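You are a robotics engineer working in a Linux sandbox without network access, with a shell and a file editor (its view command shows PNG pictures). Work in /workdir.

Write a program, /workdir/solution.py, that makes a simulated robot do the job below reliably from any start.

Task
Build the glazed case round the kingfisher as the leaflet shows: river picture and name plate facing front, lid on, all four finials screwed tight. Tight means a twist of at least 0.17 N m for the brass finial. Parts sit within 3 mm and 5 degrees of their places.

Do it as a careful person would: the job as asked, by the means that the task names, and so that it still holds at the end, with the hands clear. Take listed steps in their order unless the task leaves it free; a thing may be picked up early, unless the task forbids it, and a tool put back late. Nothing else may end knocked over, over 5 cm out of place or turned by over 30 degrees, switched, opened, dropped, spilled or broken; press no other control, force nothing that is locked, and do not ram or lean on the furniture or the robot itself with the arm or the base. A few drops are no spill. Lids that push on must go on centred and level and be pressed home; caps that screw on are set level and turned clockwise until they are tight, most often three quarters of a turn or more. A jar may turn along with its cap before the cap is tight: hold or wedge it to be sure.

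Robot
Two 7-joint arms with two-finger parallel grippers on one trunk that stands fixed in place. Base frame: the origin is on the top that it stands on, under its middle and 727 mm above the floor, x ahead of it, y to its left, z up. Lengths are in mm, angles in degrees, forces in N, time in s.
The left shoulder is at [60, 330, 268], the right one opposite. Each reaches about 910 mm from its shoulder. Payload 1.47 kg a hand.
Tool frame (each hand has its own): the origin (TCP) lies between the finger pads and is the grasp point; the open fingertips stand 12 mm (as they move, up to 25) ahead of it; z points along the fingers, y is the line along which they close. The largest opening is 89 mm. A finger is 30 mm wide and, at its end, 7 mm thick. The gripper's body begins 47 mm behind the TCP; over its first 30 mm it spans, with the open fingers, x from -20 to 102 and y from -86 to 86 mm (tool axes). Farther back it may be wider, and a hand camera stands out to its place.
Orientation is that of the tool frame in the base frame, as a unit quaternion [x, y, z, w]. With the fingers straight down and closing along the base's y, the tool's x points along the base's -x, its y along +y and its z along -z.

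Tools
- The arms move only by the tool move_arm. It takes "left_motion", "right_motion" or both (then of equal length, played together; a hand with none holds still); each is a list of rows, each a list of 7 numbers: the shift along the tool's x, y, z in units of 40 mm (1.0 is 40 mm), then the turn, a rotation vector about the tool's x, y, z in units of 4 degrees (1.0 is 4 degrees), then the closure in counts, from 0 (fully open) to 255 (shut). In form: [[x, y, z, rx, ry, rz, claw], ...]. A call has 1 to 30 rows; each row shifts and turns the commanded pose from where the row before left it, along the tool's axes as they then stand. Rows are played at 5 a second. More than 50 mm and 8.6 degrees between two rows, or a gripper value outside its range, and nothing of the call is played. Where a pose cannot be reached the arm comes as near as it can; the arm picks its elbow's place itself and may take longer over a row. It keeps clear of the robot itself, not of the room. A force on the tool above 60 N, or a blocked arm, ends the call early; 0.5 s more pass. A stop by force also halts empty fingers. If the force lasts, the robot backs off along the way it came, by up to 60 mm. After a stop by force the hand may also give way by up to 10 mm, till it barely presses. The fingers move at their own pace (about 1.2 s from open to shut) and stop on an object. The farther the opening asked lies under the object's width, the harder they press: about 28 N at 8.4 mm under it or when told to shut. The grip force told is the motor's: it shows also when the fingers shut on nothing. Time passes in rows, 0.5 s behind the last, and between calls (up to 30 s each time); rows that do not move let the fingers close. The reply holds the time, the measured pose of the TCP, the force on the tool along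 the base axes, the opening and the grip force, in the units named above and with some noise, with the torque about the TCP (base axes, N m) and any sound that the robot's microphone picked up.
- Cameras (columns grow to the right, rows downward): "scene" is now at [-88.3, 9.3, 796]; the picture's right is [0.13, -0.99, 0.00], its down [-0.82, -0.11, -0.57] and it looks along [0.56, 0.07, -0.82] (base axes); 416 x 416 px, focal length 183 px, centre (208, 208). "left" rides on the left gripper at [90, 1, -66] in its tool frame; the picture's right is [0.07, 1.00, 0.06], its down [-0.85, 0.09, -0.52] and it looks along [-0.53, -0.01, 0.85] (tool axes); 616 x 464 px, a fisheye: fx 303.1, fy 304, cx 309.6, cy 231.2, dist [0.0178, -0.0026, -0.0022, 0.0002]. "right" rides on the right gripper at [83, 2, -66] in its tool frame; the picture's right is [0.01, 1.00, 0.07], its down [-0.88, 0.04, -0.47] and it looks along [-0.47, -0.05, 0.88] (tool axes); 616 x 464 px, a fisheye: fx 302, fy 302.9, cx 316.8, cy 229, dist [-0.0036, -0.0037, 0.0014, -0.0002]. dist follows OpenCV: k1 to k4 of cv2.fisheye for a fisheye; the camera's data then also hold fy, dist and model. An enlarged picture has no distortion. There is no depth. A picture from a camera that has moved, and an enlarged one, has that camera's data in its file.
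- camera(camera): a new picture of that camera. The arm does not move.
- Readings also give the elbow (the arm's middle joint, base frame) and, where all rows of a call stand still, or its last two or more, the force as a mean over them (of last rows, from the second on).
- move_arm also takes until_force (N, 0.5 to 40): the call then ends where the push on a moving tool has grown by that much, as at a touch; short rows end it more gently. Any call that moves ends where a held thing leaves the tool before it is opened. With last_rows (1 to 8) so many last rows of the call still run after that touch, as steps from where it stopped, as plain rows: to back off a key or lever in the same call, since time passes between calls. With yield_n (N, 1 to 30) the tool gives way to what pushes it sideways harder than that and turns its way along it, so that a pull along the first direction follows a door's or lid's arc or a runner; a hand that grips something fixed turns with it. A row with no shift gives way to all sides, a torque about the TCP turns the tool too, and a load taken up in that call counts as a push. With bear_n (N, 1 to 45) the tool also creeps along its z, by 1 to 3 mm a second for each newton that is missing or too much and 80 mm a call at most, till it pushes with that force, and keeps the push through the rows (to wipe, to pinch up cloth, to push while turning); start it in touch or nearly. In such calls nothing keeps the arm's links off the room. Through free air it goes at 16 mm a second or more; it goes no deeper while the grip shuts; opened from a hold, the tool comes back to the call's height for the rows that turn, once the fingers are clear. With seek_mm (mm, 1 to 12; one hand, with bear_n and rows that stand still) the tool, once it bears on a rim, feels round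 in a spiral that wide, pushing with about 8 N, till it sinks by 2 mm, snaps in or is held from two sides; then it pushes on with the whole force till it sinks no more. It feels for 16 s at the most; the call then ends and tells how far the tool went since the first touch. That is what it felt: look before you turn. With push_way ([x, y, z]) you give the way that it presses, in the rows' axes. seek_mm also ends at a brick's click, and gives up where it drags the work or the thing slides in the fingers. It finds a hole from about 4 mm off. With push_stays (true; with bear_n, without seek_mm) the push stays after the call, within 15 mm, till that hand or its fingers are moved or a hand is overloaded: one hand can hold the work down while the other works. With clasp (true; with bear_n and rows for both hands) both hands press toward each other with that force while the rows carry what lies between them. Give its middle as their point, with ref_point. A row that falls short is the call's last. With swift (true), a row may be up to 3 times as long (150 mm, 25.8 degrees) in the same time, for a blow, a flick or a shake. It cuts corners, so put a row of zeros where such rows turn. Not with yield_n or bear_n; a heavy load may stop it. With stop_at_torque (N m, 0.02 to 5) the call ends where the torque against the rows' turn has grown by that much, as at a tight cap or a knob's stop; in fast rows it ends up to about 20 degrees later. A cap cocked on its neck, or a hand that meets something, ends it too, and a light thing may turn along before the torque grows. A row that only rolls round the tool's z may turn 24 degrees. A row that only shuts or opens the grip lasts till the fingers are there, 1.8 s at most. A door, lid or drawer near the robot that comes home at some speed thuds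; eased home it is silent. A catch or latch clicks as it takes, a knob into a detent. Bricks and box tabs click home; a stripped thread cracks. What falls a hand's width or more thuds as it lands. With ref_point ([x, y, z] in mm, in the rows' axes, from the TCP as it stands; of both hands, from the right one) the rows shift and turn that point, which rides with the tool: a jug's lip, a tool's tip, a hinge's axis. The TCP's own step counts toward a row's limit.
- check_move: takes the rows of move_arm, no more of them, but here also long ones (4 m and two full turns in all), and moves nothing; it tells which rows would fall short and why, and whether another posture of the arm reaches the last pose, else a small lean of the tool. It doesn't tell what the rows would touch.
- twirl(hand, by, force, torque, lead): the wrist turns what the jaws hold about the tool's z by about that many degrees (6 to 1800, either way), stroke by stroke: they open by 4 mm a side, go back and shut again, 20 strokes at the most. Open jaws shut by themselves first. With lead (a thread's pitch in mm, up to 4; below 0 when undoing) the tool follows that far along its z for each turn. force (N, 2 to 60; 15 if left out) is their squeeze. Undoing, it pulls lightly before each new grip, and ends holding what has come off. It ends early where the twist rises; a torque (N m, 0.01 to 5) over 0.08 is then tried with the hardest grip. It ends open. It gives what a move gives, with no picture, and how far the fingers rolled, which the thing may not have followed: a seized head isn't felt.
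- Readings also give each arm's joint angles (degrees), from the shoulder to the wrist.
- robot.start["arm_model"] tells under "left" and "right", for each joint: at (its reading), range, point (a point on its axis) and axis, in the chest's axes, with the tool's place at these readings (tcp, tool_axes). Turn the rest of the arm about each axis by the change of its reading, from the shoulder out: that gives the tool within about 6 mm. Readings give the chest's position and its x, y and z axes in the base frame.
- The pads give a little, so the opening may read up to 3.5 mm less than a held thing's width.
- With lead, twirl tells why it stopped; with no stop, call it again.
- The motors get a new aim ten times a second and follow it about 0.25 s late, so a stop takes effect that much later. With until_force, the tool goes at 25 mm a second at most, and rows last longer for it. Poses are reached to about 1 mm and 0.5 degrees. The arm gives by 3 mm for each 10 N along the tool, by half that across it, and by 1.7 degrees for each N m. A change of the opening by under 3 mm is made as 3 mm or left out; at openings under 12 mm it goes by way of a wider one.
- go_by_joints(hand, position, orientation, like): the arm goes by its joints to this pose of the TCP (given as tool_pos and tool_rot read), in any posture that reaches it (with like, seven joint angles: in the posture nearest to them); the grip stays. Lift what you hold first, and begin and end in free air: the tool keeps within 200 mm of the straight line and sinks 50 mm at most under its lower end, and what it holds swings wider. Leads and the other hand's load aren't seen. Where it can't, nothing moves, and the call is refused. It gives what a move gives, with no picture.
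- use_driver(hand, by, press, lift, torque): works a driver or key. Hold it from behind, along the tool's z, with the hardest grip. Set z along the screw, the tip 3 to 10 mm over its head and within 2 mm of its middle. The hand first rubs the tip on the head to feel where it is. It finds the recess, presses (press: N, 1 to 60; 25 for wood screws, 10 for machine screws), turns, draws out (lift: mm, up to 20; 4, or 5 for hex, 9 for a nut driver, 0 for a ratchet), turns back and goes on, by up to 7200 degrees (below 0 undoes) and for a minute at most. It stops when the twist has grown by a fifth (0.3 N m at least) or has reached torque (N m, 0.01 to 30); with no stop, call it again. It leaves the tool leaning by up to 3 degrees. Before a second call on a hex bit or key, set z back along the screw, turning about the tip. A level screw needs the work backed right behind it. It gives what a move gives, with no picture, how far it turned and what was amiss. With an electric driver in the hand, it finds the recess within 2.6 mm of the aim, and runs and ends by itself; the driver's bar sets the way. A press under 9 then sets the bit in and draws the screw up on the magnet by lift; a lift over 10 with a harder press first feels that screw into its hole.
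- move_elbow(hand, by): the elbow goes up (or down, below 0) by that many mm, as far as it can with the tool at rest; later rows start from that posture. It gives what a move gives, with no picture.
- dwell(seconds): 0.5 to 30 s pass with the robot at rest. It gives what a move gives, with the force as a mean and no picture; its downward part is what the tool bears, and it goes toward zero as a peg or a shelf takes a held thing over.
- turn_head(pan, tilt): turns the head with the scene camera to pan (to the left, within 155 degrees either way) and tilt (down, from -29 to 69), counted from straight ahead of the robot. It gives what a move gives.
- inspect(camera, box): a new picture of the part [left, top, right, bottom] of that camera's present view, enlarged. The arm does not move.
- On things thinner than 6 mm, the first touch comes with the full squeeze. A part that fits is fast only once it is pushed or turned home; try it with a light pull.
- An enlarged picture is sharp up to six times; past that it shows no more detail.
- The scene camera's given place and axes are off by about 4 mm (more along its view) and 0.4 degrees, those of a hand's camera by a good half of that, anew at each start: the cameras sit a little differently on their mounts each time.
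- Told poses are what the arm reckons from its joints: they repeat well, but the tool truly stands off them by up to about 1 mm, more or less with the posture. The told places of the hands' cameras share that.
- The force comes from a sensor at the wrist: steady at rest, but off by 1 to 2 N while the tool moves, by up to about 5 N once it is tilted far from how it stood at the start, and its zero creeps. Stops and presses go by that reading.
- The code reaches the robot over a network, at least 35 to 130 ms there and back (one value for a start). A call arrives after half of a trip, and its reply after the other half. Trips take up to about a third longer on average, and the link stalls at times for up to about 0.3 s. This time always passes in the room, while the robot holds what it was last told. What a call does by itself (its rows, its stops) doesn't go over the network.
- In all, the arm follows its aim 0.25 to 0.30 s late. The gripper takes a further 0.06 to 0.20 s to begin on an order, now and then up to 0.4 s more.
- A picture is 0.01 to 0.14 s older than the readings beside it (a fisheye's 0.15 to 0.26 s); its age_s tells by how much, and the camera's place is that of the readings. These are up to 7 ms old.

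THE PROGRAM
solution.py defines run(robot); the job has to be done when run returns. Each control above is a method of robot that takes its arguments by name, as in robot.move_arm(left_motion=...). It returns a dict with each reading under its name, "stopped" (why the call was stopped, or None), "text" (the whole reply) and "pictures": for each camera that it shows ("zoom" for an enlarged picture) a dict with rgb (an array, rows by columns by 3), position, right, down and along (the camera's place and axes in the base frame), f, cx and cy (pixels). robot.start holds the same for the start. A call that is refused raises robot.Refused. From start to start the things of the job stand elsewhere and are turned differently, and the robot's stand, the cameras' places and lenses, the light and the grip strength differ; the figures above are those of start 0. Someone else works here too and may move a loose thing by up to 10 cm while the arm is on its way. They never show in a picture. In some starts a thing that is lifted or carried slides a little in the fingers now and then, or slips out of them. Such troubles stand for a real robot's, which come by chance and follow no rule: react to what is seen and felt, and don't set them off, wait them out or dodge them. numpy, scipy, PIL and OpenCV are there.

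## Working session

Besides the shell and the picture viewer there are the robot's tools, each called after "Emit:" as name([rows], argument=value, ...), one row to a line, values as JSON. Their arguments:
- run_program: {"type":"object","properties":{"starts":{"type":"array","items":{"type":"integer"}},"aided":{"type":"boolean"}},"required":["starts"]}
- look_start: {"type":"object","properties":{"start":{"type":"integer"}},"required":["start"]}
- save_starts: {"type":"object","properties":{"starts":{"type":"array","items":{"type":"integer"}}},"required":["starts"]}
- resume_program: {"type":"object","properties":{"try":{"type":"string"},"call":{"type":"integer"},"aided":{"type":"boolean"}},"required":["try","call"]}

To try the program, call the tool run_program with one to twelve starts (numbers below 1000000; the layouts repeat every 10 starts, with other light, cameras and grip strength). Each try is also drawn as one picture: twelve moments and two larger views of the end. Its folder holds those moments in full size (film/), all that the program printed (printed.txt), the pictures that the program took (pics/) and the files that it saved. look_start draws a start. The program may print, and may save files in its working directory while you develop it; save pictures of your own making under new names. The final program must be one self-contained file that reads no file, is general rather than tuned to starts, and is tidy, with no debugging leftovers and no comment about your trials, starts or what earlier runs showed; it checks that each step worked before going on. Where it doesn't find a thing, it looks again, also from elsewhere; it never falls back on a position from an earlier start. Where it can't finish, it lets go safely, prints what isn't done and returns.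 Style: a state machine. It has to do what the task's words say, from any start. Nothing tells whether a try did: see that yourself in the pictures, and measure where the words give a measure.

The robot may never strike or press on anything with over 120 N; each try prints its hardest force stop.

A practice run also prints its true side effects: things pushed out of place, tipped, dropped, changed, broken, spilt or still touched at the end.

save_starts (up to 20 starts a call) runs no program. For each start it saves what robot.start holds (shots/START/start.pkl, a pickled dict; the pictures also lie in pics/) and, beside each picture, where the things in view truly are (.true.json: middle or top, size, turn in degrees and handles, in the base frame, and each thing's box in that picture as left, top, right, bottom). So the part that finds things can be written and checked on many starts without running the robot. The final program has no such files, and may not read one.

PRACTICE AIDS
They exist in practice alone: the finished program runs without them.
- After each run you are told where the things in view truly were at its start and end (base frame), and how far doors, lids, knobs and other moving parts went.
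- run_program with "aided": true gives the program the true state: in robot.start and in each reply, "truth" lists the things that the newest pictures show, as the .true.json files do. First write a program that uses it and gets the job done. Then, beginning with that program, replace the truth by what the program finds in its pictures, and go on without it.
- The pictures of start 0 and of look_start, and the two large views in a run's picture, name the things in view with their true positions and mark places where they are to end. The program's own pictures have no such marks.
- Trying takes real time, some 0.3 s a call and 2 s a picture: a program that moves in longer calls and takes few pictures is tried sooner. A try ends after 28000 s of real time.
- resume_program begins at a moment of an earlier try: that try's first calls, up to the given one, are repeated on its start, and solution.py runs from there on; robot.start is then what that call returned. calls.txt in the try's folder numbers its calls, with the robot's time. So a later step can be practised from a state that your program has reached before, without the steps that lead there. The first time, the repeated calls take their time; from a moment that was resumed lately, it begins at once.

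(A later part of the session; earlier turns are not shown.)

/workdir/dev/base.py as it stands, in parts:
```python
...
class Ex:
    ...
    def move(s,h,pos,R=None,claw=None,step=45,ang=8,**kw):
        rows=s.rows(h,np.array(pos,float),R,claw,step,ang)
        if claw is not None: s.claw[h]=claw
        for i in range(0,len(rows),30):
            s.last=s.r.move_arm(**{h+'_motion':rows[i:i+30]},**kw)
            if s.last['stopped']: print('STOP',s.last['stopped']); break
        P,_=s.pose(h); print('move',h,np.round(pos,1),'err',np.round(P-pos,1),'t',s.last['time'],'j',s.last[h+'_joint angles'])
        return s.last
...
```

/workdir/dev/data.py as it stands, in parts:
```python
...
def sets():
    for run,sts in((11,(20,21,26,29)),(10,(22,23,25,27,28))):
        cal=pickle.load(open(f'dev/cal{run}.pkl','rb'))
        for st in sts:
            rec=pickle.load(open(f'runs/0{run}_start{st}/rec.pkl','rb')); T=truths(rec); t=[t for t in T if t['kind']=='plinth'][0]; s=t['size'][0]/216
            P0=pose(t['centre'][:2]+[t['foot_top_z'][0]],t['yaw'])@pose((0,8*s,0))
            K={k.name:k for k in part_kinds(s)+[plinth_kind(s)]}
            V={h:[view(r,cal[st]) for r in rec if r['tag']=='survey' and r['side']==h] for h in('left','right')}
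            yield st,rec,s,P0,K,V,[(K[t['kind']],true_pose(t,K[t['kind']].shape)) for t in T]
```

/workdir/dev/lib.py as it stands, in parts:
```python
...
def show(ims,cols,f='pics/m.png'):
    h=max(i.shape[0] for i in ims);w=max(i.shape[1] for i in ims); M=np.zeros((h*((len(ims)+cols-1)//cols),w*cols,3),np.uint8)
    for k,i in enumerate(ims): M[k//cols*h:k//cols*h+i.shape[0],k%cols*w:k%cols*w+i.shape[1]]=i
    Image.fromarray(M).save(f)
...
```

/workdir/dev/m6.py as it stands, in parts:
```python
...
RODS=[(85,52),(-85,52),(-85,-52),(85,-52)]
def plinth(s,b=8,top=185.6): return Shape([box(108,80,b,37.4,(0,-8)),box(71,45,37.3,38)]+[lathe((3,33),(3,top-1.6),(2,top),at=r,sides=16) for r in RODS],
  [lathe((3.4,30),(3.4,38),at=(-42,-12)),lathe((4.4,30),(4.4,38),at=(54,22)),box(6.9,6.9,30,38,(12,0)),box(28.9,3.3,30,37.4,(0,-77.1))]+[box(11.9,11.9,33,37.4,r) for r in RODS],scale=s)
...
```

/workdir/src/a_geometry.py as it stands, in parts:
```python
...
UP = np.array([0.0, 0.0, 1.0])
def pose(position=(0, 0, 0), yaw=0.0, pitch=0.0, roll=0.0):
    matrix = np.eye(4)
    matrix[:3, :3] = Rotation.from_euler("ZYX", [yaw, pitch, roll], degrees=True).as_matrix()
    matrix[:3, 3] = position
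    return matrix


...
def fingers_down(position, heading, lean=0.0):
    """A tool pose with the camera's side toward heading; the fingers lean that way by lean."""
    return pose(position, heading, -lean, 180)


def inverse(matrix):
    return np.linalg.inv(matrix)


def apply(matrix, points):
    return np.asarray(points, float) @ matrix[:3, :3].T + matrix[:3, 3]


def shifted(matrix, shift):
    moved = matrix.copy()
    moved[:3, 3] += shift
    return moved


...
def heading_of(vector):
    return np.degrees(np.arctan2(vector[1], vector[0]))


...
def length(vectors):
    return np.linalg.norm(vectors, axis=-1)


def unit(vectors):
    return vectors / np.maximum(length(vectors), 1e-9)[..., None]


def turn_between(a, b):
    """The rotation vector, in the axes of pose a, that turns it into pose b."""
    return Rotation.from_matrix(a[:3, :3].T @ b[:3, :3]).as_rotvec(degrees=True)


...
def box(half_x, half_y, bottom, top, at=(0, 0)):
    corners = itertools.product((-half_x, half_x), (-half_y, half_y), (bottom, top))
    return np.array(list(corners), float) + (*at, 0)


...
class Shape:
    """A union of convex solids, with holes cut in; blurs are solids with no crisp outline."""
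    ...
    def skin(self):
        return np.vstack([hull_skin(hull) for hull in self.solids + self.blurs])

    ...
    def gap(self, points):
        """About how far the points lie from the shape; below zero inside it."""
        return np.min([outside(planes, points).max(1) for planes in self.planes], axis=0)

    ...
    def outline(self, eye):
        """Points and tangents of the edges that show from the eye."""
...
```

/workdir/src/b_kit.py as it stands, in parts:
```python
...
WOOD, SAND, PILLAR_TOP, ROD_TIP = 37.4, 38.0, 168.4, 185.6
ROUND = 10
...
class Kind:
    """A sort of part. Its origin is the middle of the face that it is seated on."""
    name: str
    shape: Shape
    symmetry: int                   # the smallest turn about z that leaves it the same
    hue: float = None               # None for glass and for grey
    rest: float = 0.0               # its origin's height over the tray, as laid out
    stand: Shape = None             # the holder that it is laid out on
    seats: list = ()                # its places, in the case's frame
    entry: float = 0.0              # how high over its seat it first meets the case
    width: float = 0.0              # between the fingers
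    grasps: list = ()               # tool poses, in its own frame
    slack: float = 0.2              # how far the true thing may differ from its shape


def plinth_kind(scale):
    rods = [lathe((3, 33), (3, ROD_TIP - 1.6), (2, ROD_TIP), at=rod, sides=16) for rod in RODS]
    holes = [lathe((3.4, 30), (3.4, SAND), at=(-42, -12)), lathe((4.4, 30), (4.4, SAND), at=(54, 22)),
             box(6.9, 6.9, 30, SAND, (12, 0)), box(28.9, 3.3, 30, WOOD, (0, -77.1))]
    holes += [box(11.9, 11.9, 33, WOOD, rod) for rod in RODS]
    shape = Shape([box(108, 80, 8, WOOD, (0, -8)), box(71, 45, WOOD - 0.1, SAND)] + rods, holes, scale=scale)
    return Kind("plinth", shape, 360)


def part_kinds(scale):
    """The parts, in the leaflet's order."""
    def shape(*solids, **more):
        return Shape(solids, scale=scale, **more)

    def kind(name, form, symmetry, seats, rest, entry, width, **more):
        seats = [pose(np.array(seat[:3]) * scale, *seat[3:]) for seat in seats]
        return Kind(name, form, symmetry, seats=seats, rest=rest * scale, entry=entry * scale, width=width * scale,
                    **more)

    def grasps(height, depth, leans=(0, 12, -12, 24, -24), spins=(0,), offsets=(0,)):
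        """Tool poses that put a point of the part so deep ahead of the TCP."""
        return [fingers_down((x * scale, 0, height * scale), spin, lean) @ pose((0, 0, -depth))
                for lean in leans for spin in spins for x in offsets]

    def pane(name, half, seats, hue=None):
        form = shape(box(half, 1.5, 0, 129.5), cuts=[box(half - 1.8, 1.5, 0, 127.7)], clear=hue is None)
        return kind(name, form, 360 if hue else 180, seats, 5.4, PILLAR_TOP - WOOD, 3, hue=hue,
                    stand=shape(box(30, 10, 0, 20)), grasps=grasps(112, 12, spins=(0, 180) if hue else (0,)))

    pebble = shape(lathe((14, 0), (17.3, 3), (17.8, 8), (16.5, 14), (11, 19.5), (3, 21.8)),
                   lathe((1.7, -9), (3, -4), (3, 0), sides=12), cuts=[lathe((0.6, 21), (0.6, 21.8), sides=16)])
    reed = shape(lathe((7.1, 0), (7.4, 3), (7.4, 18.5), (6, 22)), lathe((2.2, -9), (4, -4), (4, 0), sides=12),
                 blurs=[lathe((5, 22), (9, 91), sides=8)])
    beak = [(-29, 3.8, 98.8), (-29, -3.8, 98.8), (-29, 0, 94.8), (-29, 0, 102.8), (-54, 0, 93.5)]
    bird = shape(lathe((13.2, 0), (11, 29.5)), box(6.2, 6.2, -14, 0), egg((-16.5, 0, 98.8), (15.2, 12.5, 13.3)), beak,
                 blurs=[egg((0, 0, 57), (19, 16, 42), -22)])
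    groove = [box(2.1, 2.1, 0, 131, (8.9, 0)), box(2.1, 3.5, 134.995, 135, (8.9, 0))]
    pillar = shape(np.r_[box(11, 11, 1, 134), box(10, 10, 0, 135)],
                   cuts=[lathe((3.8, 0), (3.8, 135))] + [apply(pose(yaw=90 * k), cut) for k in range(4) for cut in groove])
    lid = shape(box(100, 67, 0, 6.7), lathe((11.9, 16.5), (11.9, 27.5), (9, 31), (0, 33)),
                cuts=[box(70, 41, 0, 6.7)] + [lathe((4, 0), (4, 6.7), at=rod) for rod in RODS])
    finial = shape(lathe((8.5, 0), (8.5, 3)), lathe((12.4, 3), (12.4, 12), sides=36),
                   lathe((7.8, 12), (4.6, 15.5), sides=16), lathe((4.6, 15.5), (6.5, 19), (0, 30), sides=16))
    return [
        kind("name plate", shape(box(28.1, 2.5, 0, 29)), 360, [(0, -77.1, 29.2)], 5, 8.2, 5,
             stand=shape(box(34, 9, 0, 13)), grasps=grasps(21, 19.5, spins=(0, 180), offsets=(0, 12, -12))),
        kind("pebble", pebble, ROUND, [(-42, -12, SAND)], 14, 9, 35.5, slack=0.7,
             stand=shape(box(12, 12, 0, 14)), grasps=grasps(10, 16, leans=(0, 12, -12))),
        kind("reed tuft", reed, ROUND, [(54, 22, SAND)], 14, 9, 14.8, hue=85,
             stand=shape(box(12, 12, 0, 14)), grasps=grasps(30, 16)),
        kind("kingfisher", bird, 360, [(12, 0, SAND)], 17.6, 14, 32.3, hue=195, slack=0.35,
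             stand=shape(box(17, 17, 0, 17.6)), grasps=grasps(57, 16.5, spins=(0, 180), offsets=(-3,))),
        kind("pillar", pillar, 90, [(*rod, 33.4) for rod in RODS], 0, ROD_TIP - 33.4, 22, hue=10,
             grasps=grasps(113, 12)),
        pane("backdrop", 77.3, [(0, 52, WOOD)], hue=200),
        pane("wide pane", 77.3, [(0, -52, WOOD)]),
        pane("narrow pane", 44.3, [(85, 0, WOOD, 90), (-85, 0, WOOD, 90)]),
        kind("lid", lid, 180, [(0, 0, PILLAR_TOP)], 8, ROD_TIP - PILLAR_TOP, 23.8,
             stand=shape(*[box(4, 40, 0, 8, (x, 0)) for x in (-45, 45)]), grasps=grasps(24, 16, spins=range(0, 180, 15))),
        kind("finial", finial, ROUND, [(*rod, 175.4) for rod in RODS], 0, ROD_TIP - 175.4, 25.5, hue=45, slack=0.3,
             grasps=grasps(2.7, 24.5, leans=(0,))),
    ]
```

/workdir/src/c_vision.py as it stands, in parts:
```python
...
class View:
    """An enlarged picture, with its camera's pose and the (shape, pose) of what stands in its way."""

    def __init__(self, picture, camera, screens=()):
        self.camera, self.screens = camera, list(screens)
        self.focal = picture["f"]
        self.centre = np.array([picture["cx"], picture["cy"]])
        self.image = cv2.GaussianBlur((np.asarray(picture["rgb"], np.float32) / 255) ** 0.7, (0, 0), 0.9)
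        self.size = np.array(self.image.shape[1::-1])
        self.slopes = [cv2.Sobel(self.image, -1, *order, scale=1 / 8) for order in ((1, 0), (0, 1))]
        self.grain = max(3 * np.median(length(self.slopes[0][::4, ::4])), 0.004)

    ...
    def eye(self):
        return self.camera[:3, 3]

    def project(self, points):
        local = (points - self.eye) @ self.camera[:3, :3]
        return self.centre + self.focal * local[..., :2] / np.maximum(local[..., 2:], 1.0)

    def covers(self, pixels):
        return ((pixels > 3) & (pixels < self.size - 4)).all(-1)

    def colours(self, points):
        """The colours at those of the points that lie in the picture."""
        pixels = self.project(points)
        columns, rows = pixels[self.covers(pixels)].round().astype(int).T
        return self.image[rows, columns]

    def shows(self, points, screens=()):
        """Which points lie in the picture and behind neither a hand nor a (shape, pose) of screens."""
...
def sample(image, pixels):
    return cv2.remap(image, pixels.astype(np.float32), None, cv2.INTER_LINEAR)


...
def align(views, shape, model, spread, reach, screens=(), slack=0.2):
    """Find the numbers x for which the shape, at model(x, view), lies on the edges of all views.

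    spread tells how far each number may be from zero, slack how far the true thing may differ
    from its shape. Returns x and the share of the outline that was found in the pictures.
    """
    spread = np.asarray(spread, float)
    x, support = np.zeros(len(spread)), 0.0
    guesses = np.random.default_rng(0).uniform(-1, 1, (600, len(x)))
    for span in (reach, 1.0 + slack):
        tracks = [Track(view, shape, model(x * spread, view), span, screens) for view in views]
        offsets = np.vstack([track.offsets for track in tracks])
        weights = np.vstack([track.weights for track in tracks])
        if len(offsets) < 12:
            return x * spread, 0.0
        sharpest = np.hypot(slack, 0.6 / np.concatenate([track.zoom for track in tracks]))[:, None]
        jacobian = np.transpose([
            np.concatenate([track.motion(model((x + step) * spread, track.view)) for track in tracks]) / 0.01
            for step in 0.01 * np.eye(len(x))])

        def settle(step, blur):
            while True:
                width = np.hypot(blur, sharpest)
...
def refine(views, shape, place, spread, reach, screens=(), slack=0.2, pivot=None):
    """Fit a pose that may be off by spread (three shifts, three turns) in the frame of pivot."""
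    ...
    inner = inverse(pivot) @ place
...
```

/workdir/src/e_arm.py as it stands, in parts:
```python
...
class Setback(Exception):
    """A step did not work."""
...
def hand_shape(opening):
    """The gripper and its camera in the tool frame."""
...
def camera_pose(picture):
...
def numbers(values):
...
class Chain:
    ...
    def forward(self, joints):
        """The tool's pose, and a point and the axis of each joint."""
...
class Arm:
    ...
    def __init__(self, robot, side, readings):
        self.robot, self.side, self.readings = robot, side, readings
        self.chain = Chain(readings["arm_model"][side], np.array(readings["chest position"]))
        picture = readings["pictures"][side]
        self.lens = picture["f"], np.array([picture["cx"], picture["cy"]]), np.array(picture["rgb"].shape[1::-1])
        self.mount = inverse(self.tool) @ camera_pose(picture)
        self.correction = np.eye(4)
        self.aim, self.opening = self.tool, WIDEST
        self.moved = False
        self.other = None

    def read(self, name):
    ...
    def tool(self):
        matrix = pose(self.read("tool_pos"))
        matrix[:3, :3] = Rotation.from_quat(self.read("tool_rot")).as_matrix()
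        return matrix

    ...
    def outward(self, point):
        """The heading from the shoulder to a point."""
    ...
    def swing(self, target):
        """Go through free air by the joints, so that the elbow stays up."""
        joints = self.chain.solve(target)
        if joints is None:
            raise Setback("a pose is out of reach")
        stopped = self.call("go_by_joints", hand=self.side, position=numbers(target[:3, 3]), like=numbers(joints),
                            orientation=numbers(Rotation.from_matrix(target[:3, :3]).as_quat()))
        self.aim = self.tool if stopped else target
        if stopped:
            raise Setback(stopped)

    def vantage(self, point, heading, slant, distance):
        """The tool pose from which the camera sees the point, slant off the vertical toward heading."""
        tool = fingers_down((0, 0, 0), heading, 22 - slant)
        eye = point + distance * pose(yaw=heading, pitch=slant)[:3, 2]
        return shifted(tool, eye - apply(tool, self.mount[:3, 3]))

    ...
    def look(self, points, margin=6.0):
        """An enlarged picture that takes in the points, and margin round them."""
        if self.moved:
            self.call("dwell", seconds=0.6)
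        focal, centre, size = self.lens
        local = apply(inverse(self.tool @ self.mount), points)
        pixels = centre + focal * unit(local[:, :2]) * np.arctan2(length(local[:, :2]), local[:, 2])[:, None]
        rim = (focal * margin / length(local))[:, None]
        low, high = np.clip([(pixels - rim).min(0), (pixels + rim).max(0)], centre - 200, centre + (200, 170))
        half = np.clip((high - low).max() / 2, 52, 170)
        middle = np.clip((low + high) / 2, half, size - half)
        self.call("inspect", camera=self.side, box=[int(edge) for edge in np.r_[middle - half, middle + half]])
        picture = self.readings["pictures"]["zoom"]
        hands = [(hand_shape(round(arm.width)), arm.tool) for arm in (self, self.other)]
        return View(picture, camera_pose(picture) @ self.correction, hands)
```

```bash
cd /workdir && python - <<'EOF'
s=open('src/b_kit.py').read()
s=s.replace("    hue: float = None               # None for glass and for grey\n","    tint: tuple = (0, 0)            # its colour, as View.tints tells it\n    back_tint: tuple = None         # for a flat part with two different faces: that of the face toward +y\n")
s=s.replace('''    def pane(name, half, seats, hue=None):
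        form = shape(box(half, 1.5, 0, 129.5), cuts=[box(half - 1.8, 1.5, 0, 127.7)], clear=hue is None)
        return kind(name, form, 360 if hue else 180, seats, 5.4, PILLAR_TOP - WOOD, 3, hue=hue,
                    stand=shape(box(30, 10, 0, 20)), grasps=grasps(112, 12, spins=(0, 180) if hue else (0,)))
''','''    def pane(name, half, seats, **paint):
        form = shape(box(half, 1.5, 0, 129.5), cuts=[box(half - 1.8, 1.5, 0, 127.7)], clear=not paint)
        return kind(name, form, 360 if paint else 180, seats, 5.4, PILLAR_TOP - WOOD, 3, **paint,
                    stand=shape(box(35, 14, 0, 23)), grasps=grasps(112, 12, spins=(0, 180) if paint else (0,)))
''')
s=s.replace("5, 8.2, 5,\n","5, 8.2, 5,\n             tint=(0.2, -0.45), back_tint=(0.2, -0.1),\n").replace("box(34, 9, 0, 13)","box(36, 11, 0, 12)").replace("box(17, 17, 0, 17.6)","box(20, 20, 0, 17.6)").replace("box(4, 40, 0, 8, (x, 0)) for x in (-45, 45)","box(5, 40, 0, 8, (x, 0)) for x in (-50, 50)")
s=s.replace("hue=85","tint=(-0.13, -0.38)").replace("hue=195","tint=(-0.58, 0.22)").replace("hue=10","tint=(0.24, -0.1)").replace("hue=200","tint=(-0.19, 0.19), back_tint=(0.13, -0.18)").replace("hue=45","tint=(0.15, -0.55)").replace("35.5, slack","35.5, tint=(-0.03, 0.05), slack")
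open('src/b_kit.py','w').write(s)
s=open('src/c_vision.py').read()
s=s.replace('''    def __init__(self, picture, camera, screens=()):
        self.camera, self.screens = camera, list(screens)
''','''    def __init__(self, picture, camera, screens=(), grey=(0, 0)):
        self.camera, self.screens, self.grey = camera, list(screens), grey
''')
s=s.replace('''    def colours(self, points):
        """The colours at those of the points that lie in the picture."""
        pixels = self.project(points)
        columns, rows = pixels[self.covers(pixels)].round().astype(int).T
        return self.image[rows, columns]
''','''    def tints(self, points, screens=()):
        """At those points that show: the logarithms of red and of blue over green, less those of grey."""
        columns, rows = self.project(points[self.shows(points, screens)]).round().astype(int).T
        levels = np.log(self.image[rows, columns] + 0.01)
        return levels[:, ::2] - levels[:, 1:2] - self.grey
''')
s+='''
class Relief:
    """Where the views agree on level edges, by height and direction, over a square of the tray."""

    def __init__(self, views, middle, half, cell=1.25):
        self.views, self.middle, self.cell, self.layers = views, middle, cell, {}
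        steps = np.arange(-half, half, cell)
        self.grid = apply(middle, np.dstack(np.meshgrid(steps, steps, [0])))

    def layer(self, height):
        """The strength of edges across each of eight directions."""
        if height not in self.layers:
            angles = np.arange(8, dtype=np.float32) * np.pi / 8
            mix = np.array([np.cos(angles) ** 2, np.sin(2 * angles), np.sin(angles) ** 2])
            total, seen = 0, 0
            for view in self.views:
                pixels = view.project(self.grid + UP * height)
                dx, dy = (cv2.Sobel(sample(view.image, pixels), -1, *order, scale=1 / 8) for order in ((1, 0), (0, 1)))
                across = np.abs(np.dstack([(dx * dx).sum(2), (dx * dy).sum(2), (dy * dy).sum(2)]) @ mix) + 1e-9
                strength = across / (across + 5 * np.roll(across, 4, 2)) / (1 + view.grain / np.sqrt(across))
                covered = cv2.erode(view.covers(pixels).astype(np.float32), None)[..., None]
                total, seen = total + covered * cv2.dilate(strength, None), seen + covered
            self.layers[height] = np.moveaxis(total / np.maximum(seen, 0.75 * len(self.views)), 2, 0).copy()
        return self.layers[height]

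    def search(self, shape, posture, symmetry, count):
        """The likeliest poses of a shape that lies on the tray in that posture, turned any way."""
        points, tangents = shape.outline(apply(inverse(posture), 1e4 * UP))
        points, tangents = apply(posture, points), tangents @ posture[:3, :3].T
        keep = np.unique((points / (2 * self.cell)).round(), axis=0, return_index=True)[1]
        keep = np.random.default_rng(0).permutation(keep[np.abs(tangents[keep, 2]) < 0.5])[:60]
        points, across = points[keep], heading_of(tangents[keep].T) + 90
        radius, size = int(length(points[:, :2]).max() / self.cell) + 2, len(self.grid)
        best, yaws = np.zeros((2, size, size), np.float32)
        for yaw in np.arange(0, symmetry, min(90 / radius, ROUND)):
            votes = np.zeros((size + 2 * radius,) * 2, np.float32)
            for (x, y, z), angle in zip(apply(pose(yaw=yaw), points), across + yaw):
                row, column = radius - round(y / self.cell), radius - round(x / self.cell)
                votes[row:row + size, column:column + size] += self.layer(3 * round(z / 3))[round(angle / 22.5) % 8]
            votes = cv2.blur(votes[radius:-radius, radius:-radius], (3, 3))
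            yaws[votes > best] = yaw
            best = np.maximum(best, votes)
        peaks = np.argwhere((best == cv2.dilate(best, np.ones((11, 11)))) & (best > 0.15 * len(points)))
        peaks = sorted(map(tuple, peaks), key=lambda peak: -best[peak])[:count]
        self.scores = [best[peak] / len(points) for peak in peaks]
        return [pose(self.grid[peak], heading_of(self.middle[:, 0]) + yaws[peak]) @ posture for peak in peaks]

'''
open('src/c_vision.py','w').write(s)
EOF
cat > dev/t.py <<'EOF'
exec(open('dev/data.py').read())
res={}
for st,rec,s,P0,K,V,ALL in sets():
    for h,x in(('left',280),('right',-280)):
        t0=time.time(); R=Relief(V[h],P0@pose((x*s,50,0)),180)
        for k in K.values():
            if k.name=='plinth': continue
            C=R.search(k.shape,pose(UP*k.rest),k.symmetry,30); top=k.shape.middle*(0,0,2)
            T=[P for b,P in ALL if b is k and apply(inverse(P0),P[:3,3])[0]*x>0]; hit=[]
            for P in T:
                d=[length((apply(c,top)-apply(P,top))[:2]) for c in C]; i=int(np.argmin(d)); hit.append(i)
                res.setdefault(k.name,[]).append('%d:%.2f/%.0f'%(i,R.scores[i],d[i]))
            res.setdefault(k.name+' false',[]).append('%.2f'%max(q for i,q in enumerate(R.scores) if i not in hit))
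    sc=[r for r in rec if r['tag']=='scene'][0]['pic']; t1=time.time()
    R=Relief([View(sc,camera_pose(sc))],pose((480,40,0)),330,3); C=R.search(plinth_kind(.95).shape,pose(),360,3); print(st,'%.1f %.1f'%(t1-t0,time.time()-t1),C[0][:3,3]-P0[:3,3],turn_between(P0,C[0])[2].round(1),np.array(R.scores))
for k,r in res.items(): print(k,*r[:20])
EOF
time python dev/t.py
```

```text
Traceback (most recent call last):
  File "/workdir/dev/t.py", line 8, in <module>
    C=R.search(k.shape,pose(UP*k.rest),k.symmetry,30); top=k.shape.middle*(0,0,2)
  File "/workdir/src/c_vision.py", line 190, in search
    radius, size = int(length(points[:, :2]).max() / self.cell) + 2, len(self.grid)
                       ~~~~~~~~~~~~~~~~~~~~~~~~~^^
ValueError: zero-size array to reduction operation maximum which has no identity

real	0m0.777s
user	0m0.849s
sys	0m0.113s
```

```bash
cd /workdir && sed -i 's/lathe((5, 22), (9, 91), sides=8)/lathe((5.5, 22), (5.5, 91), sides=8)/' src/b_kit.py && time python dev/t.py
```

```text
20 1.9 0.3 [-5.69 -3.94 -1.  ] 0.0 [0.76 0.62 0.61]
21 2.0 0.3 [ 9.61 -6.12 -3.  ] -1.0 [0.78 0.66 0.61]
26 1.9 0.3 [ 3.68 -6.79 -2.  ] 1.0 [0.8  0.7  0.62]
29 1.9 0.3 [  3.22 -13.8    0.  ] 0.0 [0.74 0.64 0.57]
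22 1.9 0.3 [ 8.02 -8.38 -1.  ] 0.0 [0.75 0.62 0.61]
23 2.0 0.3 [-7.18  2.04  1.  ] 1.0 [0.78 0.6  0.59]
25 1.9 0.3 [ 1.36  1.83 -4.  ] 0.0 [0.82 0.62 0.62]
27 1.9 0.3 [-1.85 -1.33 -4.  ] 0.0 [0.79 0.62 0.62]
28 1.8 0.3 [ 7.48  4.07 -2.  ] 0.0 [0.83 0.67 0.6 ]
name plate false 0.80 0.81 0.73 0.78 0.77 0.78 0.81 0.87 0.73 0.81 0.71 0.79 0.76 0.79 0.79 0.81 0.76 0.84
pebble 0:0.68/1 0:0.62/3 0:0.65/1 0:0.70/0 0:0.60/5 0:0.65/1 0:0.63/1 0:0.66/1 0:0.67/1
pebble false 0.62 0.46 0.60 0.49 0.63 0.49 0.62 0.53 0.58 0.52 0.61 0.47 0.60 0.49 0.63 0.52 0.63 0.50
reed tuft 4:0.57/2 3:0.57/0 3:0.58/1 2:0.58/3 1:0.57/4 2:0.61/3 1:0.64/2 1:0.63/1 2:0.63/2
reed tuft false 0.73 0.58 0.68 0.52 0.74 0.51 0.73 0.61 0.67 0.57 0.69 0.55 0.70 0.55 0.70 0.63 0.73 0.54
kingfisher 0:0.78/4 0:0.76/4 0:0.78/2 0:0.80/1 0:0.70/4 0:0.77/1 0:0.76/2 0:0.78/0 0:0.80/3
kingfisher false 0.70 0.55 0.66 0.60 0.70 0.62 0.75 0.59 0.66 0.57 0.70 0.55 0.71 0.58 0.73 0.63 0.74 0.62
pillar false 0.57 0.56 0.49 0.49 0.55 0.50 0.55 0.53 0.53 0.50 0.50 0.48 0.53 0.48 0.56 0.55 0.52 0.54
backdrop false 0.75 0.77 0.70 0.83 0.66 0.83 0.76 0.86 0.70 0.86 0.65 0.84 0.70 0.84 0.66 0.79 0.74 0.88
wide pane false 0.74 0.91 0.70 0.90 0.65 0.83 0.75 0.93 0.70 0.89 0.65 0.83 0.70 0.80 0.66 0.77 0.73 0.84
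narrow pane false 0.79 0.90 0.74 0.90 0.68 0.84 0.81 0.93 0.73 0.88 0.66 0.86 0.72 0.86 0.69 0.83 0.81 0.89
lid 0:0.87/0 0:0.84/0 0:0.87/2 0:0.89/1 0:0.71/1 0:0.83/1 0:0.78/0 0:0.81/2 0:0.85/1
lid false 0.61 0.57 0.66 0.54 0.61 0.57 0.63 0.61 0.54 0.59 0.66 0.53 0.60 0.58 0.65 0.52 0.65 0.53
finial 0:0.84/1 2:0.84/1 0:0.83/1 1:0.82/1 0:0.85/1 1:0.85/2 0:0.84/1 1:0.84/0 0:0.75/4 1:0.74/4 0:0.83/2 1:0.83/1 0:0.78/3 1:0.78/3 0:0.80/1 3:0.79/0 0:0.85/2 1:0.83/0
finial false 0.84 0.52 0.82 0.51 0.84 0.52 0.83 0.53 0.74 0.54 0.83 0.51 0.78 0.52 0.80 0.52 0.82 0.53
name plate 0:0.83/2 0:0.85/1 0:0.85/1 0:0.90/1 0:0.87/4 0:0.85/1 0:0.86/2 0:0.87/2 0:0.88/3
pillar 3:0.75/0 1:0.76/1 2:0.75/1 0:0.78/1 2:0.73/1 0:0.76/1 1:0.73/1 3:0.72/0 0:0.78/1 1:0.76/1 2:0.75/1 3:0.73/1 3:0.78/2 1:0.81/1 2:0.78/2 0:0.82/1 1:0.77/1 0:0.78/1 3:0.76/1 2:0.77/0
backdrop 0:0.91/1 0:0.90/1 1:0.83/1 0:0.93/1 0:0.89/0 1:0.84/4 1:0.80/2 1:0.77/4 1:0.85/1
wide pane 1:0.77/1 1:0.83/1 0:0.83/1 1:0.86/0 1:0.86/1 0:0.84/3 0:0.84/2 0:0.79/7 0:0.88/2
narrow pane 8:0.77/1 3:0.81/3 2:0.84/2 5:0.81/2 7:0.81/2 8:0.79/0 4:0.86/2 5:0.84/3 10:0.79/3 9:0.80/2 4:0.83/3 6:0.78/3 5:0.80/3 6:0.74/4 4:0.76/6 5:0.69/7 6:0.80/1 7:0.78/2
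real	0m38.915s
user	0m38.865s
sys	0m0.232s
```

```bash
cd /workdir && grep -n "twirl" -A3 runs/009_start7/printed.txt | cut -c1-420 | head -40; ls runs/011_start20/pics | head -5; du -sh runs; df -h . | tail -1
```

```text
153:twirl t 261.2 r120 P [-78.  -48.6 158.8] err [ 1.  -0.1 -2.3] F [-0.9  0.1 -0.6] M [-0.3 -1.2  0. ] w 35.3 0.1 | fingers rolled: 720.0 / strokes: 5
154-None
155:twirl t 310.6 r130 P [-78.6 -48.8 156.9] err [ 0.4 -0.3 -4.2] F [-0.7  0.1 -0.2] M [-0.3 -0.9  0. ] w 35.3 0.0 | fingers rolled: 720.0 / strokes: 5
156-None
157:twirl t 362.2 r136 P [-78.3 -48.7 156. ] err [ 0.8 -0.2 -5.1] F [-0.6 -0.1 -0.7] M [ 0.1 -0.6 -0.1] w 35.3 0.1 | fingers rolled: 720.0 / strokes: 6
158-None
159-line t 363.6 r3 P [-77.3 -48.2 211.1] err [0.9 0.5 0.1] F [-0.6  0.1 -0.7] M [ 0.  -0.7 -0.1] w 35.3 0.0 | 
160-   TRUE case plinth [-0.1 -7.8 51. ] -0.20000000000000284 0 [-35.2 136.8]
--
174:twirl t 421.6 r90 P [ 79.4 -49.  159.3] err [ 0.8 -0.5 -2. ] F [-0.4 -0.  -0.6] M [-0.1 -0.6  0. ] w 36.0 0.1 | fingers rolled: 720.0 / strokes: 5
175-None
176:twirl t 472.2 r106 P [ 80.1 -48.8 157.7] err [ 1.5 -0.3 -3.6] F [-0.5 -0.1 -0.5] M [ 0.1 -0.6 -0.1] w 36.0 0.0 | fingers rolled: 720.0 / strokes: 5
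177-None
178:twirl t 530.4 r128 P [ 80.2 -48.9 156.2] err [ 1.6 -0.4 -5.1] F [-0.5  0.1 -0.4] M [-0.1 -0.6  0. ] w 36.0 0.1 | fingers rolled: 650.0 / strokes: 6 / stopped: the twist at the wrist rose to the torque asked for
179-the twist at the wrist rose to the torque asked for
180-line t 531.8 r2 P [ 79.6 -48.7 211.1] err [-0.6  0.1  0.1] F [-0.6 -0.  -0.9] M [-0.1 -0.8  0. ] w 36.0 0.0 | 
181-   TRUE case plinth [ 0.6 -8.5 51. ] -0.20000000000000284 0 [-35.2 136.8]
000_left.json
000_left.png
000_right.json
000_right.png
000_scene.json
978M	runs
/dev/vda        252G  2.4G   79G   3% /
```

```bash
cd /workdir && grep -n "twirl" -B6 -A6 dev/e6.py | cut -c1-260 | head -40; tail -25 runs/009_start7/printed.txt | cut -c1-330; grep -n twirl -B1 runs/009_start7/calls.txt
```

```text
26-    R.swing(np.array([400,-230,330.]),tilt(down(-100),-45))
27-    job(L,'lid',(250.1,121.05,-15),(0,0,134),0,0,20.5,18,260)
28-    for k,(s,d) in enumerate([((173.9,9.3),(-78.9,-48.25)),((223.2,-2.8),(78.9,-48.25))]):
29-        pd=job(L,'finial%d'%k,(*s,-32.7),(*d,129),0,0,24,10,260,k==0,False,5)
30-        R.at(pd-UP*25,52,'fs%d'%k)
31-        for i in range(3):
32:            e.last=robot.twirl(hand='left',by=720,lead=1.0,torque=0.2,force=20); L.rep('twirl'); print(e.last['stopped'])
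33-            R.at(pd-UP*25,52,'ft%d%d'%(k,i))
34-            if e.last['stopped']: break
35-        L.cp,L.cR=e.pose('left'); L.w=36; L.line(np.r_[L.cp[:2],250]); truth(e,'fini','plinth','lid')
   TRUE case plinth [-0.1 -7.8 51. ] -0.20000000000000284 0 [-35.2 136.8]
   TRUE case lid [  1.2  -0.7 136. ] -0.20000000000000284 0 [119.8 150.8]
   TRUE brass finial [-78.8 -48.5 141. ] 106.8 0 [127.8 153.8]
   TRUE brass finial [223.3  -3.2 -22. ] -54.2 0 [-35.2  -9.2]
===== finial1
goj left [602. 188. 250.] True [15. 17.  0. 92.  0. 71. 59.] [14. 17.  0. 92.  0. 72. 59.] err [-0.  -0.2  0.9] [ 0.2 -0.2  0. ] dt 3.7 None
line t 369.3 r6 P [223.   -3.1  27.7] err [-0.2 -0.3  0.4] F [-0.3 -0.3 -0.9] M [ 0.4 -0.3  0. ] w 35.3 0.1 | 
line t 371.4 r2 P [223.1  -3.4  -7. ] err [-0.1 -0.6  0.7] F [-0.3 -0.3 -0.6] M [ 0.1 -0.4  0. ] w 35.3 0.0 | 
grip0 t 372.8 r3 P [222.9  -2.8  -6.9] err [-0.3 -0.   0.8] F [-0.8 -0.1 -0.5] M [ 0.  -0.7  0. ] w 24.0 27.7 | 
line t 373.6 r2 P [222.7  -2.7  -2. ] err [-0.5  0.1  0.7] F [-0.3  0.3 -1.5] M [-0.4 -0.3  0. ] w 24.0 27.8 | 
line t 376.0 r3 P [223.1  -2.5 220.7] err [-0.1  0.3 -0.3] F [-0.4  0.2 -1. ] M [-0.3 -0.4  0. ] w 24.0 27.8 | 
goj left [530.  55. 260.] True [30. 13.  0. 95.  0. 72. 75.] [30. 13.  1. 95. -0. 71. 75.] err [-0.4 -0.3 -0.8] [0.1 0.  0.1] dt 1.3 None
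line t 378.6 r4 P [ 78.7 -48.8 167.9] err [-0.2 -0.6 -0.1] F [-0.5 -0.1 -0.8] M [ 0.1 -0.5  0. ] w 24.0 27.8 | 
line t 380.0 r4 P [ 78.6 -48.5 161.3] err [-0.3 -0.2 10.3] F [-0.6  0.1 -0.3] M [-0.3 -0.9  0. ] w 24.0 28.1 | stopped in row 4 (left hand): the force on the tool changed by as much as was asked; the commanded pose now lies on the row's line, as far along as the tool got
twirl t 421.6 r90 P [ 79.4 -49.  159.3] err [ 0.8 -0.5 -2. ] F [-0.4 -0.  -0.6] M [-0.1 -0.6  0. ] w 36.0 0.1 | fingers rolled: 720.0 / strokes: 5
None
twirl t 472.2 r106 P [ 80.1 -48.8 157.7] err [ 1.5 -0.3 -3.6] F [-0.5 -0.1 -0.5] M [ 0.1 -0.6 -0.1] w 36.0 0.0 | fingers rolled: 720.0 / strokes: 5
None
twirl t 530.4 r128 P [ 80.2 -48.9 156.2] err [ 1.6 -0.4 -5.1] F [-0.5  0.1 -0.4] M [-0.1 -0.6  0. ] w 36.0 0.1 | fingers rolled: 650.0 / strokes: 6 / stopped: the twist at the wrist rose to the torque asked for
the twist at the wrist rose to the torque asked for
line t 531.8 r2 P [ 79.6 -48.7 211.1] err [-0.6  0.1  0.1] F [-0.6 -0.  -0.9] M [-0.1 -0.8  0. ] w 36.0 0.0 | 
   TRUE case plinth [ 0.6 -8.5 51. ] -0.20000000000000284 0 [-35.2 136.8]
   TRUE case lid [  1.2  -0.7 136. ] -0.20000000000000284 0 [119.8 150.8]
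   TRUE brass finial [-78.  -49.2 141. ] 109.8 0 [127.8 153.8]
   TRUE brass finial [ 79.7 -49.1 141. ] 12.799999999999997 0 [127.8 153.8]
138-138 220.6 s inspect
139:139 261.2 s twirl
140-140 261.3 s inspect
141:141 310.6 s twirl
142-142 310.8 s inspect
143:143 362.2 s twirl
--
156-156 380.1 s inspect
157:157 421.6 s twirl
158-158 421.8 s inspect
159:159 472.2 s twirl
160-160 472.3 s inspect
161:161 530.4 s twirl
```

```bash
cd /workdir && python - <<'EOF'
s=open('src/c_vision.py').read()
s=s.replace("        self.scores = [best[peak] / len(points) for peak in peaks]\n","")
s=s.replace("return x * spread, 0.0","return x * spread, np.nan")
s=s.replace("Returns x and the share of the outline that was found in the pictures.\n","Returns x and the support: the share of the outline that was found in the\n    pictures, or NaN if hardly any of it is in view.\n")
s=s.replace('''    def project(self, points):''','''    def move(self, motion):
        self.camera = motion @ self.camera
        self.screens = [(shape, motion @ place) for shape, place in self.screens]

    def project(self, points):''')
open('src/c_vision.py','w').write(s)
s=open('src/e_arm.py').read()
s=s.replace('''        picture = readings["pictures"][side]
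''','''        self.bias, self.correction, self.grey = np.zeros(3), np.eye(4), np.zeros(2)
        picture = readings["pictures"][side]
''').replace("        self.correction = np.eye(4)\n","")
s=s.replace('matrix = pose(self.read("tool_pos"))','matrix = pose(self.read("tool_pos") + self.bias)')
s=s.replace('''position=numbers(target[:3, 3]), like=numbers(joints),
                            orientation=numbers(Rotation.from_matrix(target[:3, :3]).as_quat()))''','''position=numbers(target[:3, 3] - self.bias),
                            orientation=numbers(Rotation.from_matrix(target[:3, :3]).as_quat()), like=numbers(joints))''')
s=s.replace("return View(picture, camera_pose(picture) @ self.correction, hands)","return View(picture, shifted(camera_pose(picture), self.bias) @ self.correction, hands, self.grey)")
s=s.replace('''    def vantage(self''','''    def park(self):
        """Go to a place high up on the arm's own side."""
        place = self.chain.shoulder + (330, 130 * self.sign, 110)
        if length(self.aim[:3, 3] - place) > 5:
            self.swing(fingers_down(place, self.outward(place)))

    def bones(self, joints):
        """Points along the forearm and the hand."""
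        tool, points, _ = self.chain.forward(joints)
        line = [points[3], points[5], apply(tool, 20 * UP), apply(tool, self.mount[:3, 3])]
        return np.vstack([np.linspace(a, b, 8) for a, b in zip(line, line[1:])])

    def vantage(self''')
s=s.replace("        self.bias, self.correction","        self.sign = np.sign(self.chain.shoulder[1])\n        self.bias, self.correction")
open('src/e_arm.py','w').write(s)
s=open('src/b_kit.py').read()
s=s.replace("    width: float = 0.0 ","    thread: float = 0.0             # how much of that way is made by screwing\n    width: float = 0.0 ")
s=s.replace("    slack: float = 0.2 ","    wobble: tuple = (0.5, 4, 0.5)   # how far it may turn in the fingers, about the tool's axes\n    slack: float = 0.2 ")
s=s.replace("grasps=grasps(10, 16, leans=(0, 12, -12)))","grasps=grasps(10, 16, leans=(0, 12, -12)), wobble=(1.5, 2, 0.1))")
s=s.replace("offsets=(-3,)))","offsets=(-3,)),\n             wobble=(1, 4, 4))").replace("spins=range(0, 180, 15)))","spins=range(0, 180, 15)),\n             wobble=(1, 3, 2))")
s=s.replace("grasps=grasps(2.7, 24.5, leans=(0,)))","grasps=grasps(2.7, 24.5, leans=(0,)), wobble=(0.5, 1.5, 0.1), thread=5.5)")
open('src/b_kit.py','w').write(s)
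EOF
cat > src/d_bench.py <<'EOF'

# ---------------------------------------------------------------------------------- the bench

FOUND = 0.42    # the least support of a part that is really there


@dataclass(eq=False)
class Part:
    kind: Kind
    place: np.ndarray
    seat: np.ndarray = None     # its pose in the case's frame, once it is built in


def tint_at(views, points, screens=()):
    """The median tint of the points in all views, or None if too few of them show."""
    tints = np.vstack([np.zeros((0, 2))] + [view.tints(points, screens) for view in views])
    return np.median(tints, axis=0) if len(tints) > 10 else None


def face_tints(views, kind, place, screens):
    """The tints that a flat part's faces toward -y and +y show."""
    tints = []
    for side in (-1, 1):
        face = np.array(list(itertools.product(np.linspace(-0.7, 0.7, 9), [side], np.linspace(0.5, 0.8, 5))))
        facing = [view for view in views if side * unit(apply(inverse(place), view.eye) - kind.shape.middle)[1] > 0.15]
        tints.append(tint_at(facing, apply(place, face * kind.shape.high), screens))
    return tints


def tint_miss(views, kind, place, screens):
    """How far the colours at that place are from those of the kind."""
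    if kind.back_tint:
        pairs = zip(face_tints(views, kind, place, screens), (kind.tint, kind.back_tint))
    else:
        pairs = [(tint_at(views, apply(place, 0.7 * kind.shape.skin + 0.3 * kind.shape.middle), screens), kind.tint)]
    misses = [length(seen - known) / (1 + 2 * length(known)) for seen, known in pairs if seen is not None]
    return np.mean(misses) if misses else 0.15


def clearance(tool, opening, obstacles):
    """How near the hand comes to the obstacles on its way straight down to that pose, up to 20 mm."""
    points = obstacles[length(obstacles[:, :2] - tool[:2, 3]) < 170]
    points = np.vstack([points - UP * lift for lift in (0, 25, 50)])
    points = points[points[:, 2] > tool[2, 3] - 50]
    return hand_shape(round(opening)).gap(apply(inverse(tool), points)).min(initial=20.0)


class Bench:
    """What is known of the case and of the parts round it."""

    def __init__(self, case, scale):
        self.case, self.scale = case, scale
        self.plinth, self.kinds = plinth_shape(scale), part_kinds(scale)
        self.parts, self.stands = [], []
        self.trays = [case @ pose((x * scale, 50 * scale, 0)) for x in (280, -280)]

    @property
    def floor(self):
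        return self.case[2, 3]

    def loose(self, kind=None):
        return [part for part in self.parts if part.seat is None and kind in (None, part.kind)]

    def missing(self, kind):
        return len(kind.seats) - sum(part.kind is kind for part in self.parts)

    def free_seats(self, kind):
        taken = [part.seat[:3, 3] for part in self.parts if part.kind is kind and part.seat is not None]
        return [seat for seat in kind.seats if all(length(seat[:3, 3] - other) > 1 for other in taken)]

    def solids(self, but=None):
        parts = [(part.kind.shape, part.place) for part in self.parts if part is not but]
        return [(self.plinth, self.case)] + parts + self.stands

    def obstacles(self, but=None):
        points = np.vstack([apply(place, shape.skin) for shape, place in self.solids(but)])
        return points[np.unique((points / 4).round(), axis=0, return_index=True)[1]]

    def follow_case(self, views):
        """See where the case stands now, and shift each camera's views so that they agree on it."""
        screens = self.solids()[1:]
        case, support = refine(views, self.plinth, self.case, (3, 3, 0.3, 0.05, 0.05, 1.5), 5, screens)
        if not support > FOUND:
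            case, support = refine(views, self.plinth, self.case, (15, 15, 0.3, 0.05, 0.05, 8), 20, screens)
        if not support > FOUND:
            raise Setback("the case is not where it stood")
        case = pose((*case[:2, 3], self.floor), heading_of(case[:, 0]))
        for part in self.parts:
            if part.seat is not None:
                part.place = case @ inverse(self.case) @ part.place
        self.case = case
        for group in [list(group) for _, group in itertools.groupby(views, lambda view: view.source)]:
            seen, support = refine(group, self.plinth, case, (0.6, 0.6, 0.6, 0.12, 0.12, 0.12), 1.9, screens)
            for view in group if support > FOUND else ():
                view.move(case @ inverse(seen))

    def examine(self, views, kind, place, but=None):
        """Fit a part near that place; returns its pose, and its support less a fine for wrong colours."""
        screens = self.solids(but)
        top = pose((*apply(place, kind.shape.middle)[:2], apply(place, kind.shape.corners)[:, 2].max()))
        tilt = 4 if kind.shape.high[1] < 4 else 1
        place, support = refine(views, kind.shape, place, (5, 5, 1, tilt, tilt, 6), 8, screens, kind.slack, top)
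        ways = [place, place @ pose(yaw=180)] if kind.back_tint else [place]
        misses = [tint_miss(views, kind, way, screens) for way in ways]
        return ways[np.argmin(misses)], np.nan_to_num(support) - 2 * max(min(misses) - 0.1, 0)

    def taken(self, kind, place):
        """Whether a part at that place would share its room with a known one."""
        points = apply(place, kind.shape.skin)
        return any((part.kind.shape.gap(apply(inverse(part.place), points)) < 4).mean() > 0.3 for part in self.parts)

    def discover(self, views, middle):
        """Add the missing parts that the views show round that pose, the largest ones first."""
        relief = Relief(views, middle, 190)
        for kind in sorted(filter(self.missing, self.kinds), key=lambda kind: -kind.shape.solids[0].area):
            guesses = relief.search(kind.shape, pose(UP * kind.rest), kind.symmetry, 20)
            guesses = [guess for guess in guesses if not self.taken(kind, guess)][:self.missing(kind) + 3]
            for place, score in sorted((self.examine(views, kind, guess) for guess in guesses), key=lambda fit: -fit[1]):
                if score > FOUND and self.missing(kind) and not self.taken(kind, place):
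                    self.parts.append(Part(kind, place))
                    if kind.stand:
                        self.stands.append((kind.stand, pose((*place[:2, 3], self.floor), heading_of(middle[:, 0]))))

EOF
python - <<'EOF'
s=open('/workdir/src/b_kit.py').read()
s=s.replace("def plinth_kind(","def plinth_shape(").replace("    shape = Shape([box(108","    return Shape([box(108").replace('    return Kind("plinth", shape, 360)\n','')
open('/workdir/src/b_kit.py','w').write(s)
s=open('/workdir/dev/data.py').read().replace("plinth_kind(s)","Kind('plinth',plinth_shape(s),360)")
open('/workdir/dev/data.py','w').write(s)
EOF
cat > dev/t.py <<'EOF'
exec(open('dev/data.py').read())
res={}
ex=Bench.examine
def examine(self,views,kind,place,but=None):
    P,q=ex(self,views,kind,place,but)
    d=[(length(apply(P,kind.shape.middle)-apply(T,kind.shape.middle)),T) for k,T in ALL if k.name==kind.name]; d,T=min(d,key=lambda x:x[0])
    res.setdefault((kind.name,bool(d<5)),[]).append(q); return P,q
Bench.examine=examine
for st,rec,s,P0,K,V,ALL in sets():
    B=Bench(shifted(P0,UP*.7),s); t0=time.time()
    for h,M in zip(('left','right'),B.trays):
        g=tint_at(V[h],apply(M,np.random.default_rng(0).uniform(-1,1,(300,3))*(100,100,0)))
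        for v in V[h]: v.grey=g
        B.discover(V[h],M)
    o=[]
    for p in B.parts:
        d,T=min([(length(p.place[:3,3]-T[:3,3]),T) for k,T in ALL if k.name==p.kind.name],key=lambda x:x[0]); y=(turn_between(T,p.place)[2]+p.kind.symmetry/2)%p.kind.symmetry-p.kind.symmetry/2
        if (d>4 or abs(y)>5.1) and p.kind.name!='finial': o.append('%s %.0f %.0f'%(p.kind.name,d,y))
    print(st,len(B.parts),'%.1fs'%(time.time()-t0),o)
for k in sorted(res): print(k,np.sort(res[k])[:8] if k[1] else np.sort(res[k])[-8:])
EOF
time python dev/t.py
```

```text
20 17 8.8s []
21 16 8.9s ['name plate 457 91']
26 17 8.3s ['name plate 438 89']
29 17 8.7s []
22 12 9.4s ['lid 7 0']
23 17 8.8s ['name plate 452 91', 'pillar 4 1']
25 16 8.9s ['pillar 4 0']
27 13 10.5s ['wide pane 5 1']
28 17 8.5s ['pillar 5 -2']
('backdrop', False) [0.44 0.48 0.49 0.5  0.51 0.57 0.59 0.6 ]
('backdrop', True) [0.54 0.56 0.59 0.6  0.61 0.61 0.63 0.67]
('finial', False) [0.72 0.73 0.73 0.73 0.74 0.75 0.79 0.8 ]
('finial', True) [0.36 0.42 0.43 0.47 0.52 0.54 0.55 0.6 ]
('kingfisher', False) [0.11 0.14 0.16 0.17 0.2  0.2  0.26 0.37]
('kingfisher', True) [0.26 0.26 0.26 0.27 0.27 0.28 0.31 0.33]
('lid', False) [0.4  0.42 0.42 0.44 0.45 0.45 0.46 0.61]
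('lid', True) [0.41 0.55 0.56 0.58 0.74 0.79 0.88 0.89]
('name plate', False) [0.48 0.51 0.51 0.52 0.63 0.64 0.67 0.67]
('name plate', True) [0.46 0.53 0.62 0.63 0.63 0.65]
('narrow pane', False) [0.29 0.3  0.31 0.32 0.37 0.37 0.38 0.45]
('narrow pane', True) [0.43 0.49 0.5  0.5  0.5  0.51 0.54 0.57]
('pebble', False) [0.18 0.18 0.18 0.2  0.2  0.2  0.2  0.27]
('pebble', True) [0.36 0.38 0.4  0.41 0.51 0.56 0.58 0.59]
('pillar', False) [0.05 0.06 0.06 0.06 0.09 0.26 0.26 0.29]
('pillar', True) [0.46 0.47 0.51 0.53 0.53 0.54 0.55 0.55]
('reed tuft', False) [0.13 0.16 0.21 0.22 0.22 0.23 0.25 0.28]
('reed tuft', True) [0.33 0.45 0.48 0.53 0.59 0.74 0.74 0.79]
('wide pane', False) [0.39 0.41 0.42 0.43 0.43 0.44 0.53 0.57]
('wide pane', True) [0.56 0.57 0.59 0.6  0.62 0.67 0.74 0.75]
real	1m22.076s
user	1m22.826s
sys	0m0.280s
```

```bash
cd /workdir && python - <<'EOF'
s=open('src/d_bench.py').read()
i=s.index("    def taken(")
s=s[:i]+'''    def taken(self, kind, place):
        """Whether a part at that place would stand in or over a known one."""
        points = apply(place, kind.shape.skin[::5])
        return any((part.kind.shape.gap(apply(inverse(part.place), cloud)) < 4).mean() > 0.3 for part in self.parts
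                   for cloud in (points, points * (1, 1, 0) + UP * part.place[2, 3]))

    def discover(self, reliefs):
        """Add the missing parts that the reliefs show, the largest ones first."""
        for kind in sorted(filter(self.missing, self.kinds), key=lambda kind: -kind.shape.solids[0].area):
            fits = []
            for relief in reliefs:
                guesses = relief.search(kind.shape, pose(UP * kind.rest), kind.symmetry, 20)
                guesses = (guess for guess in guesses if not self.taken(kind, guess))
                fits += [self.examine(relief.views, kind, guess)
                         for guess in itertools.islice(guesses, self.missing(kind) + 2)]
            for place, score in sorted(fits, key=lambda fit: -fit[1]):
                if score > FOUND and self.missing(kind) and not self.taken(kind, place):
                    self.parts.append(Part(kind, place))
                    if kind.stand:
                        self.stands.append((kind.stand, pose((*place[:2, 3], self.floor), heading_of(self.case[:, 0]))))

'''
s=s.replace("8, screens, kind.slack, top)","8, screens, kind.slack + 0.15, top)")
open('src/d_bench.py','w').write(s)
s=open('src/b_kit.py').read().replace("slack=0.35","slack=0.5")
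open('src/b_kit.py','w').write(s)
s=open('dev/t.py').read()
s=s.replace("        B.discover(V[h],M)\n","    B.discover([Relief(V[h],M,190) for h,M in zip(V,B.trays)])\n").replace("bool(d<5)","bool(d<8)").replace("res.setdefault((kind","st in(20,21,26,29) and res.setdefault((kind")
open('dev/t.py','w').write(s)
EOF
cp dev/t.py dev/find_test.py; time python dev/t.py
```

```text
20 17 9.2s []
21 17 9.6s []
26 17 9.0s []
29 17 9.1s ['name plate 254 -89']
22 15 8.8s ['lid 7 0', 'kingfisher 4 -0']
23 17 9.4s []
25 16 8.8s ['pillar 4 2', 'pillar 4 0']
27 17 9.2s ['lid 4 0', 'wide pane 5 1']
28 17 8.9s ['pillar 5 -2', 'pillar 5 -1']
('backdrop', False) [0.34 0.34 0.37 0.4  0.55 0.62 0.63 0.66]
('backdrop', True) [0.68 0.71 0.74 0.75]
('finial', False) [0.75 0.75 0.76 0.76 0.77 0.79 0.82 0.82]
('finial', True) [0.72 0.74 0.76 0.76 0.78 0.79 0.81 0.81]
('kingfisher', False) [-0.09 -0.08 -0.06 -0.06 -0.04  0.11  0.23  0.24]
('kingfisher', True) [0.34 0.37 0.4  0.42 0.45 0.67 0.68 0.7 ]
('lid', False) [0.37 0.39 0.43 0.43 0.44 0.44 0.46 0.47]
('lid', True) [0.79 0.83 0.9  0.91]
('name plate', False) [0.4  0.41 0.44 0.47 0.5  0.62 0.65 0.75]
('name plate', True) [0.67 0.7  0.73 0.75]
('narrow pane', False) [0.24 0.24 0.25 0.28 0.33 0.35 0.36 0.4 ]
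('narrow pane', True) [0.55 0.64 0.65 0.68 0.69 0.69 0.69 0.74]
('pebble', False) [0.19 0.2  0.22 0.23 0.23 0.25 0.25 0.3 ]
('pebble', True) [0.43 0.52 0.63 0.7 ]
('pillar', False) [0.01 0.01 0.05 0.05 0.08 0.08 0.11 0.31]
('pillar', True) [0.64 0.67 0.7  0.72 0.72 0.73 0.74 0.75]
('reed tuft', False) [-0.    0.02  0.03  0.05  0.17  0.24  0.25  0.25]
('reed tuft', True) [0.31 0.76 0.79 0.81 0.84]
('wide pane', False) [0.36 0.4  0.4  0.45 0.48 0.49 0.55 0.65]
('wide pane', True) [0.66 0.78 0.78 0.84]
real	1m23.130s
user	1m22.933s
sys	0m0.360s
```

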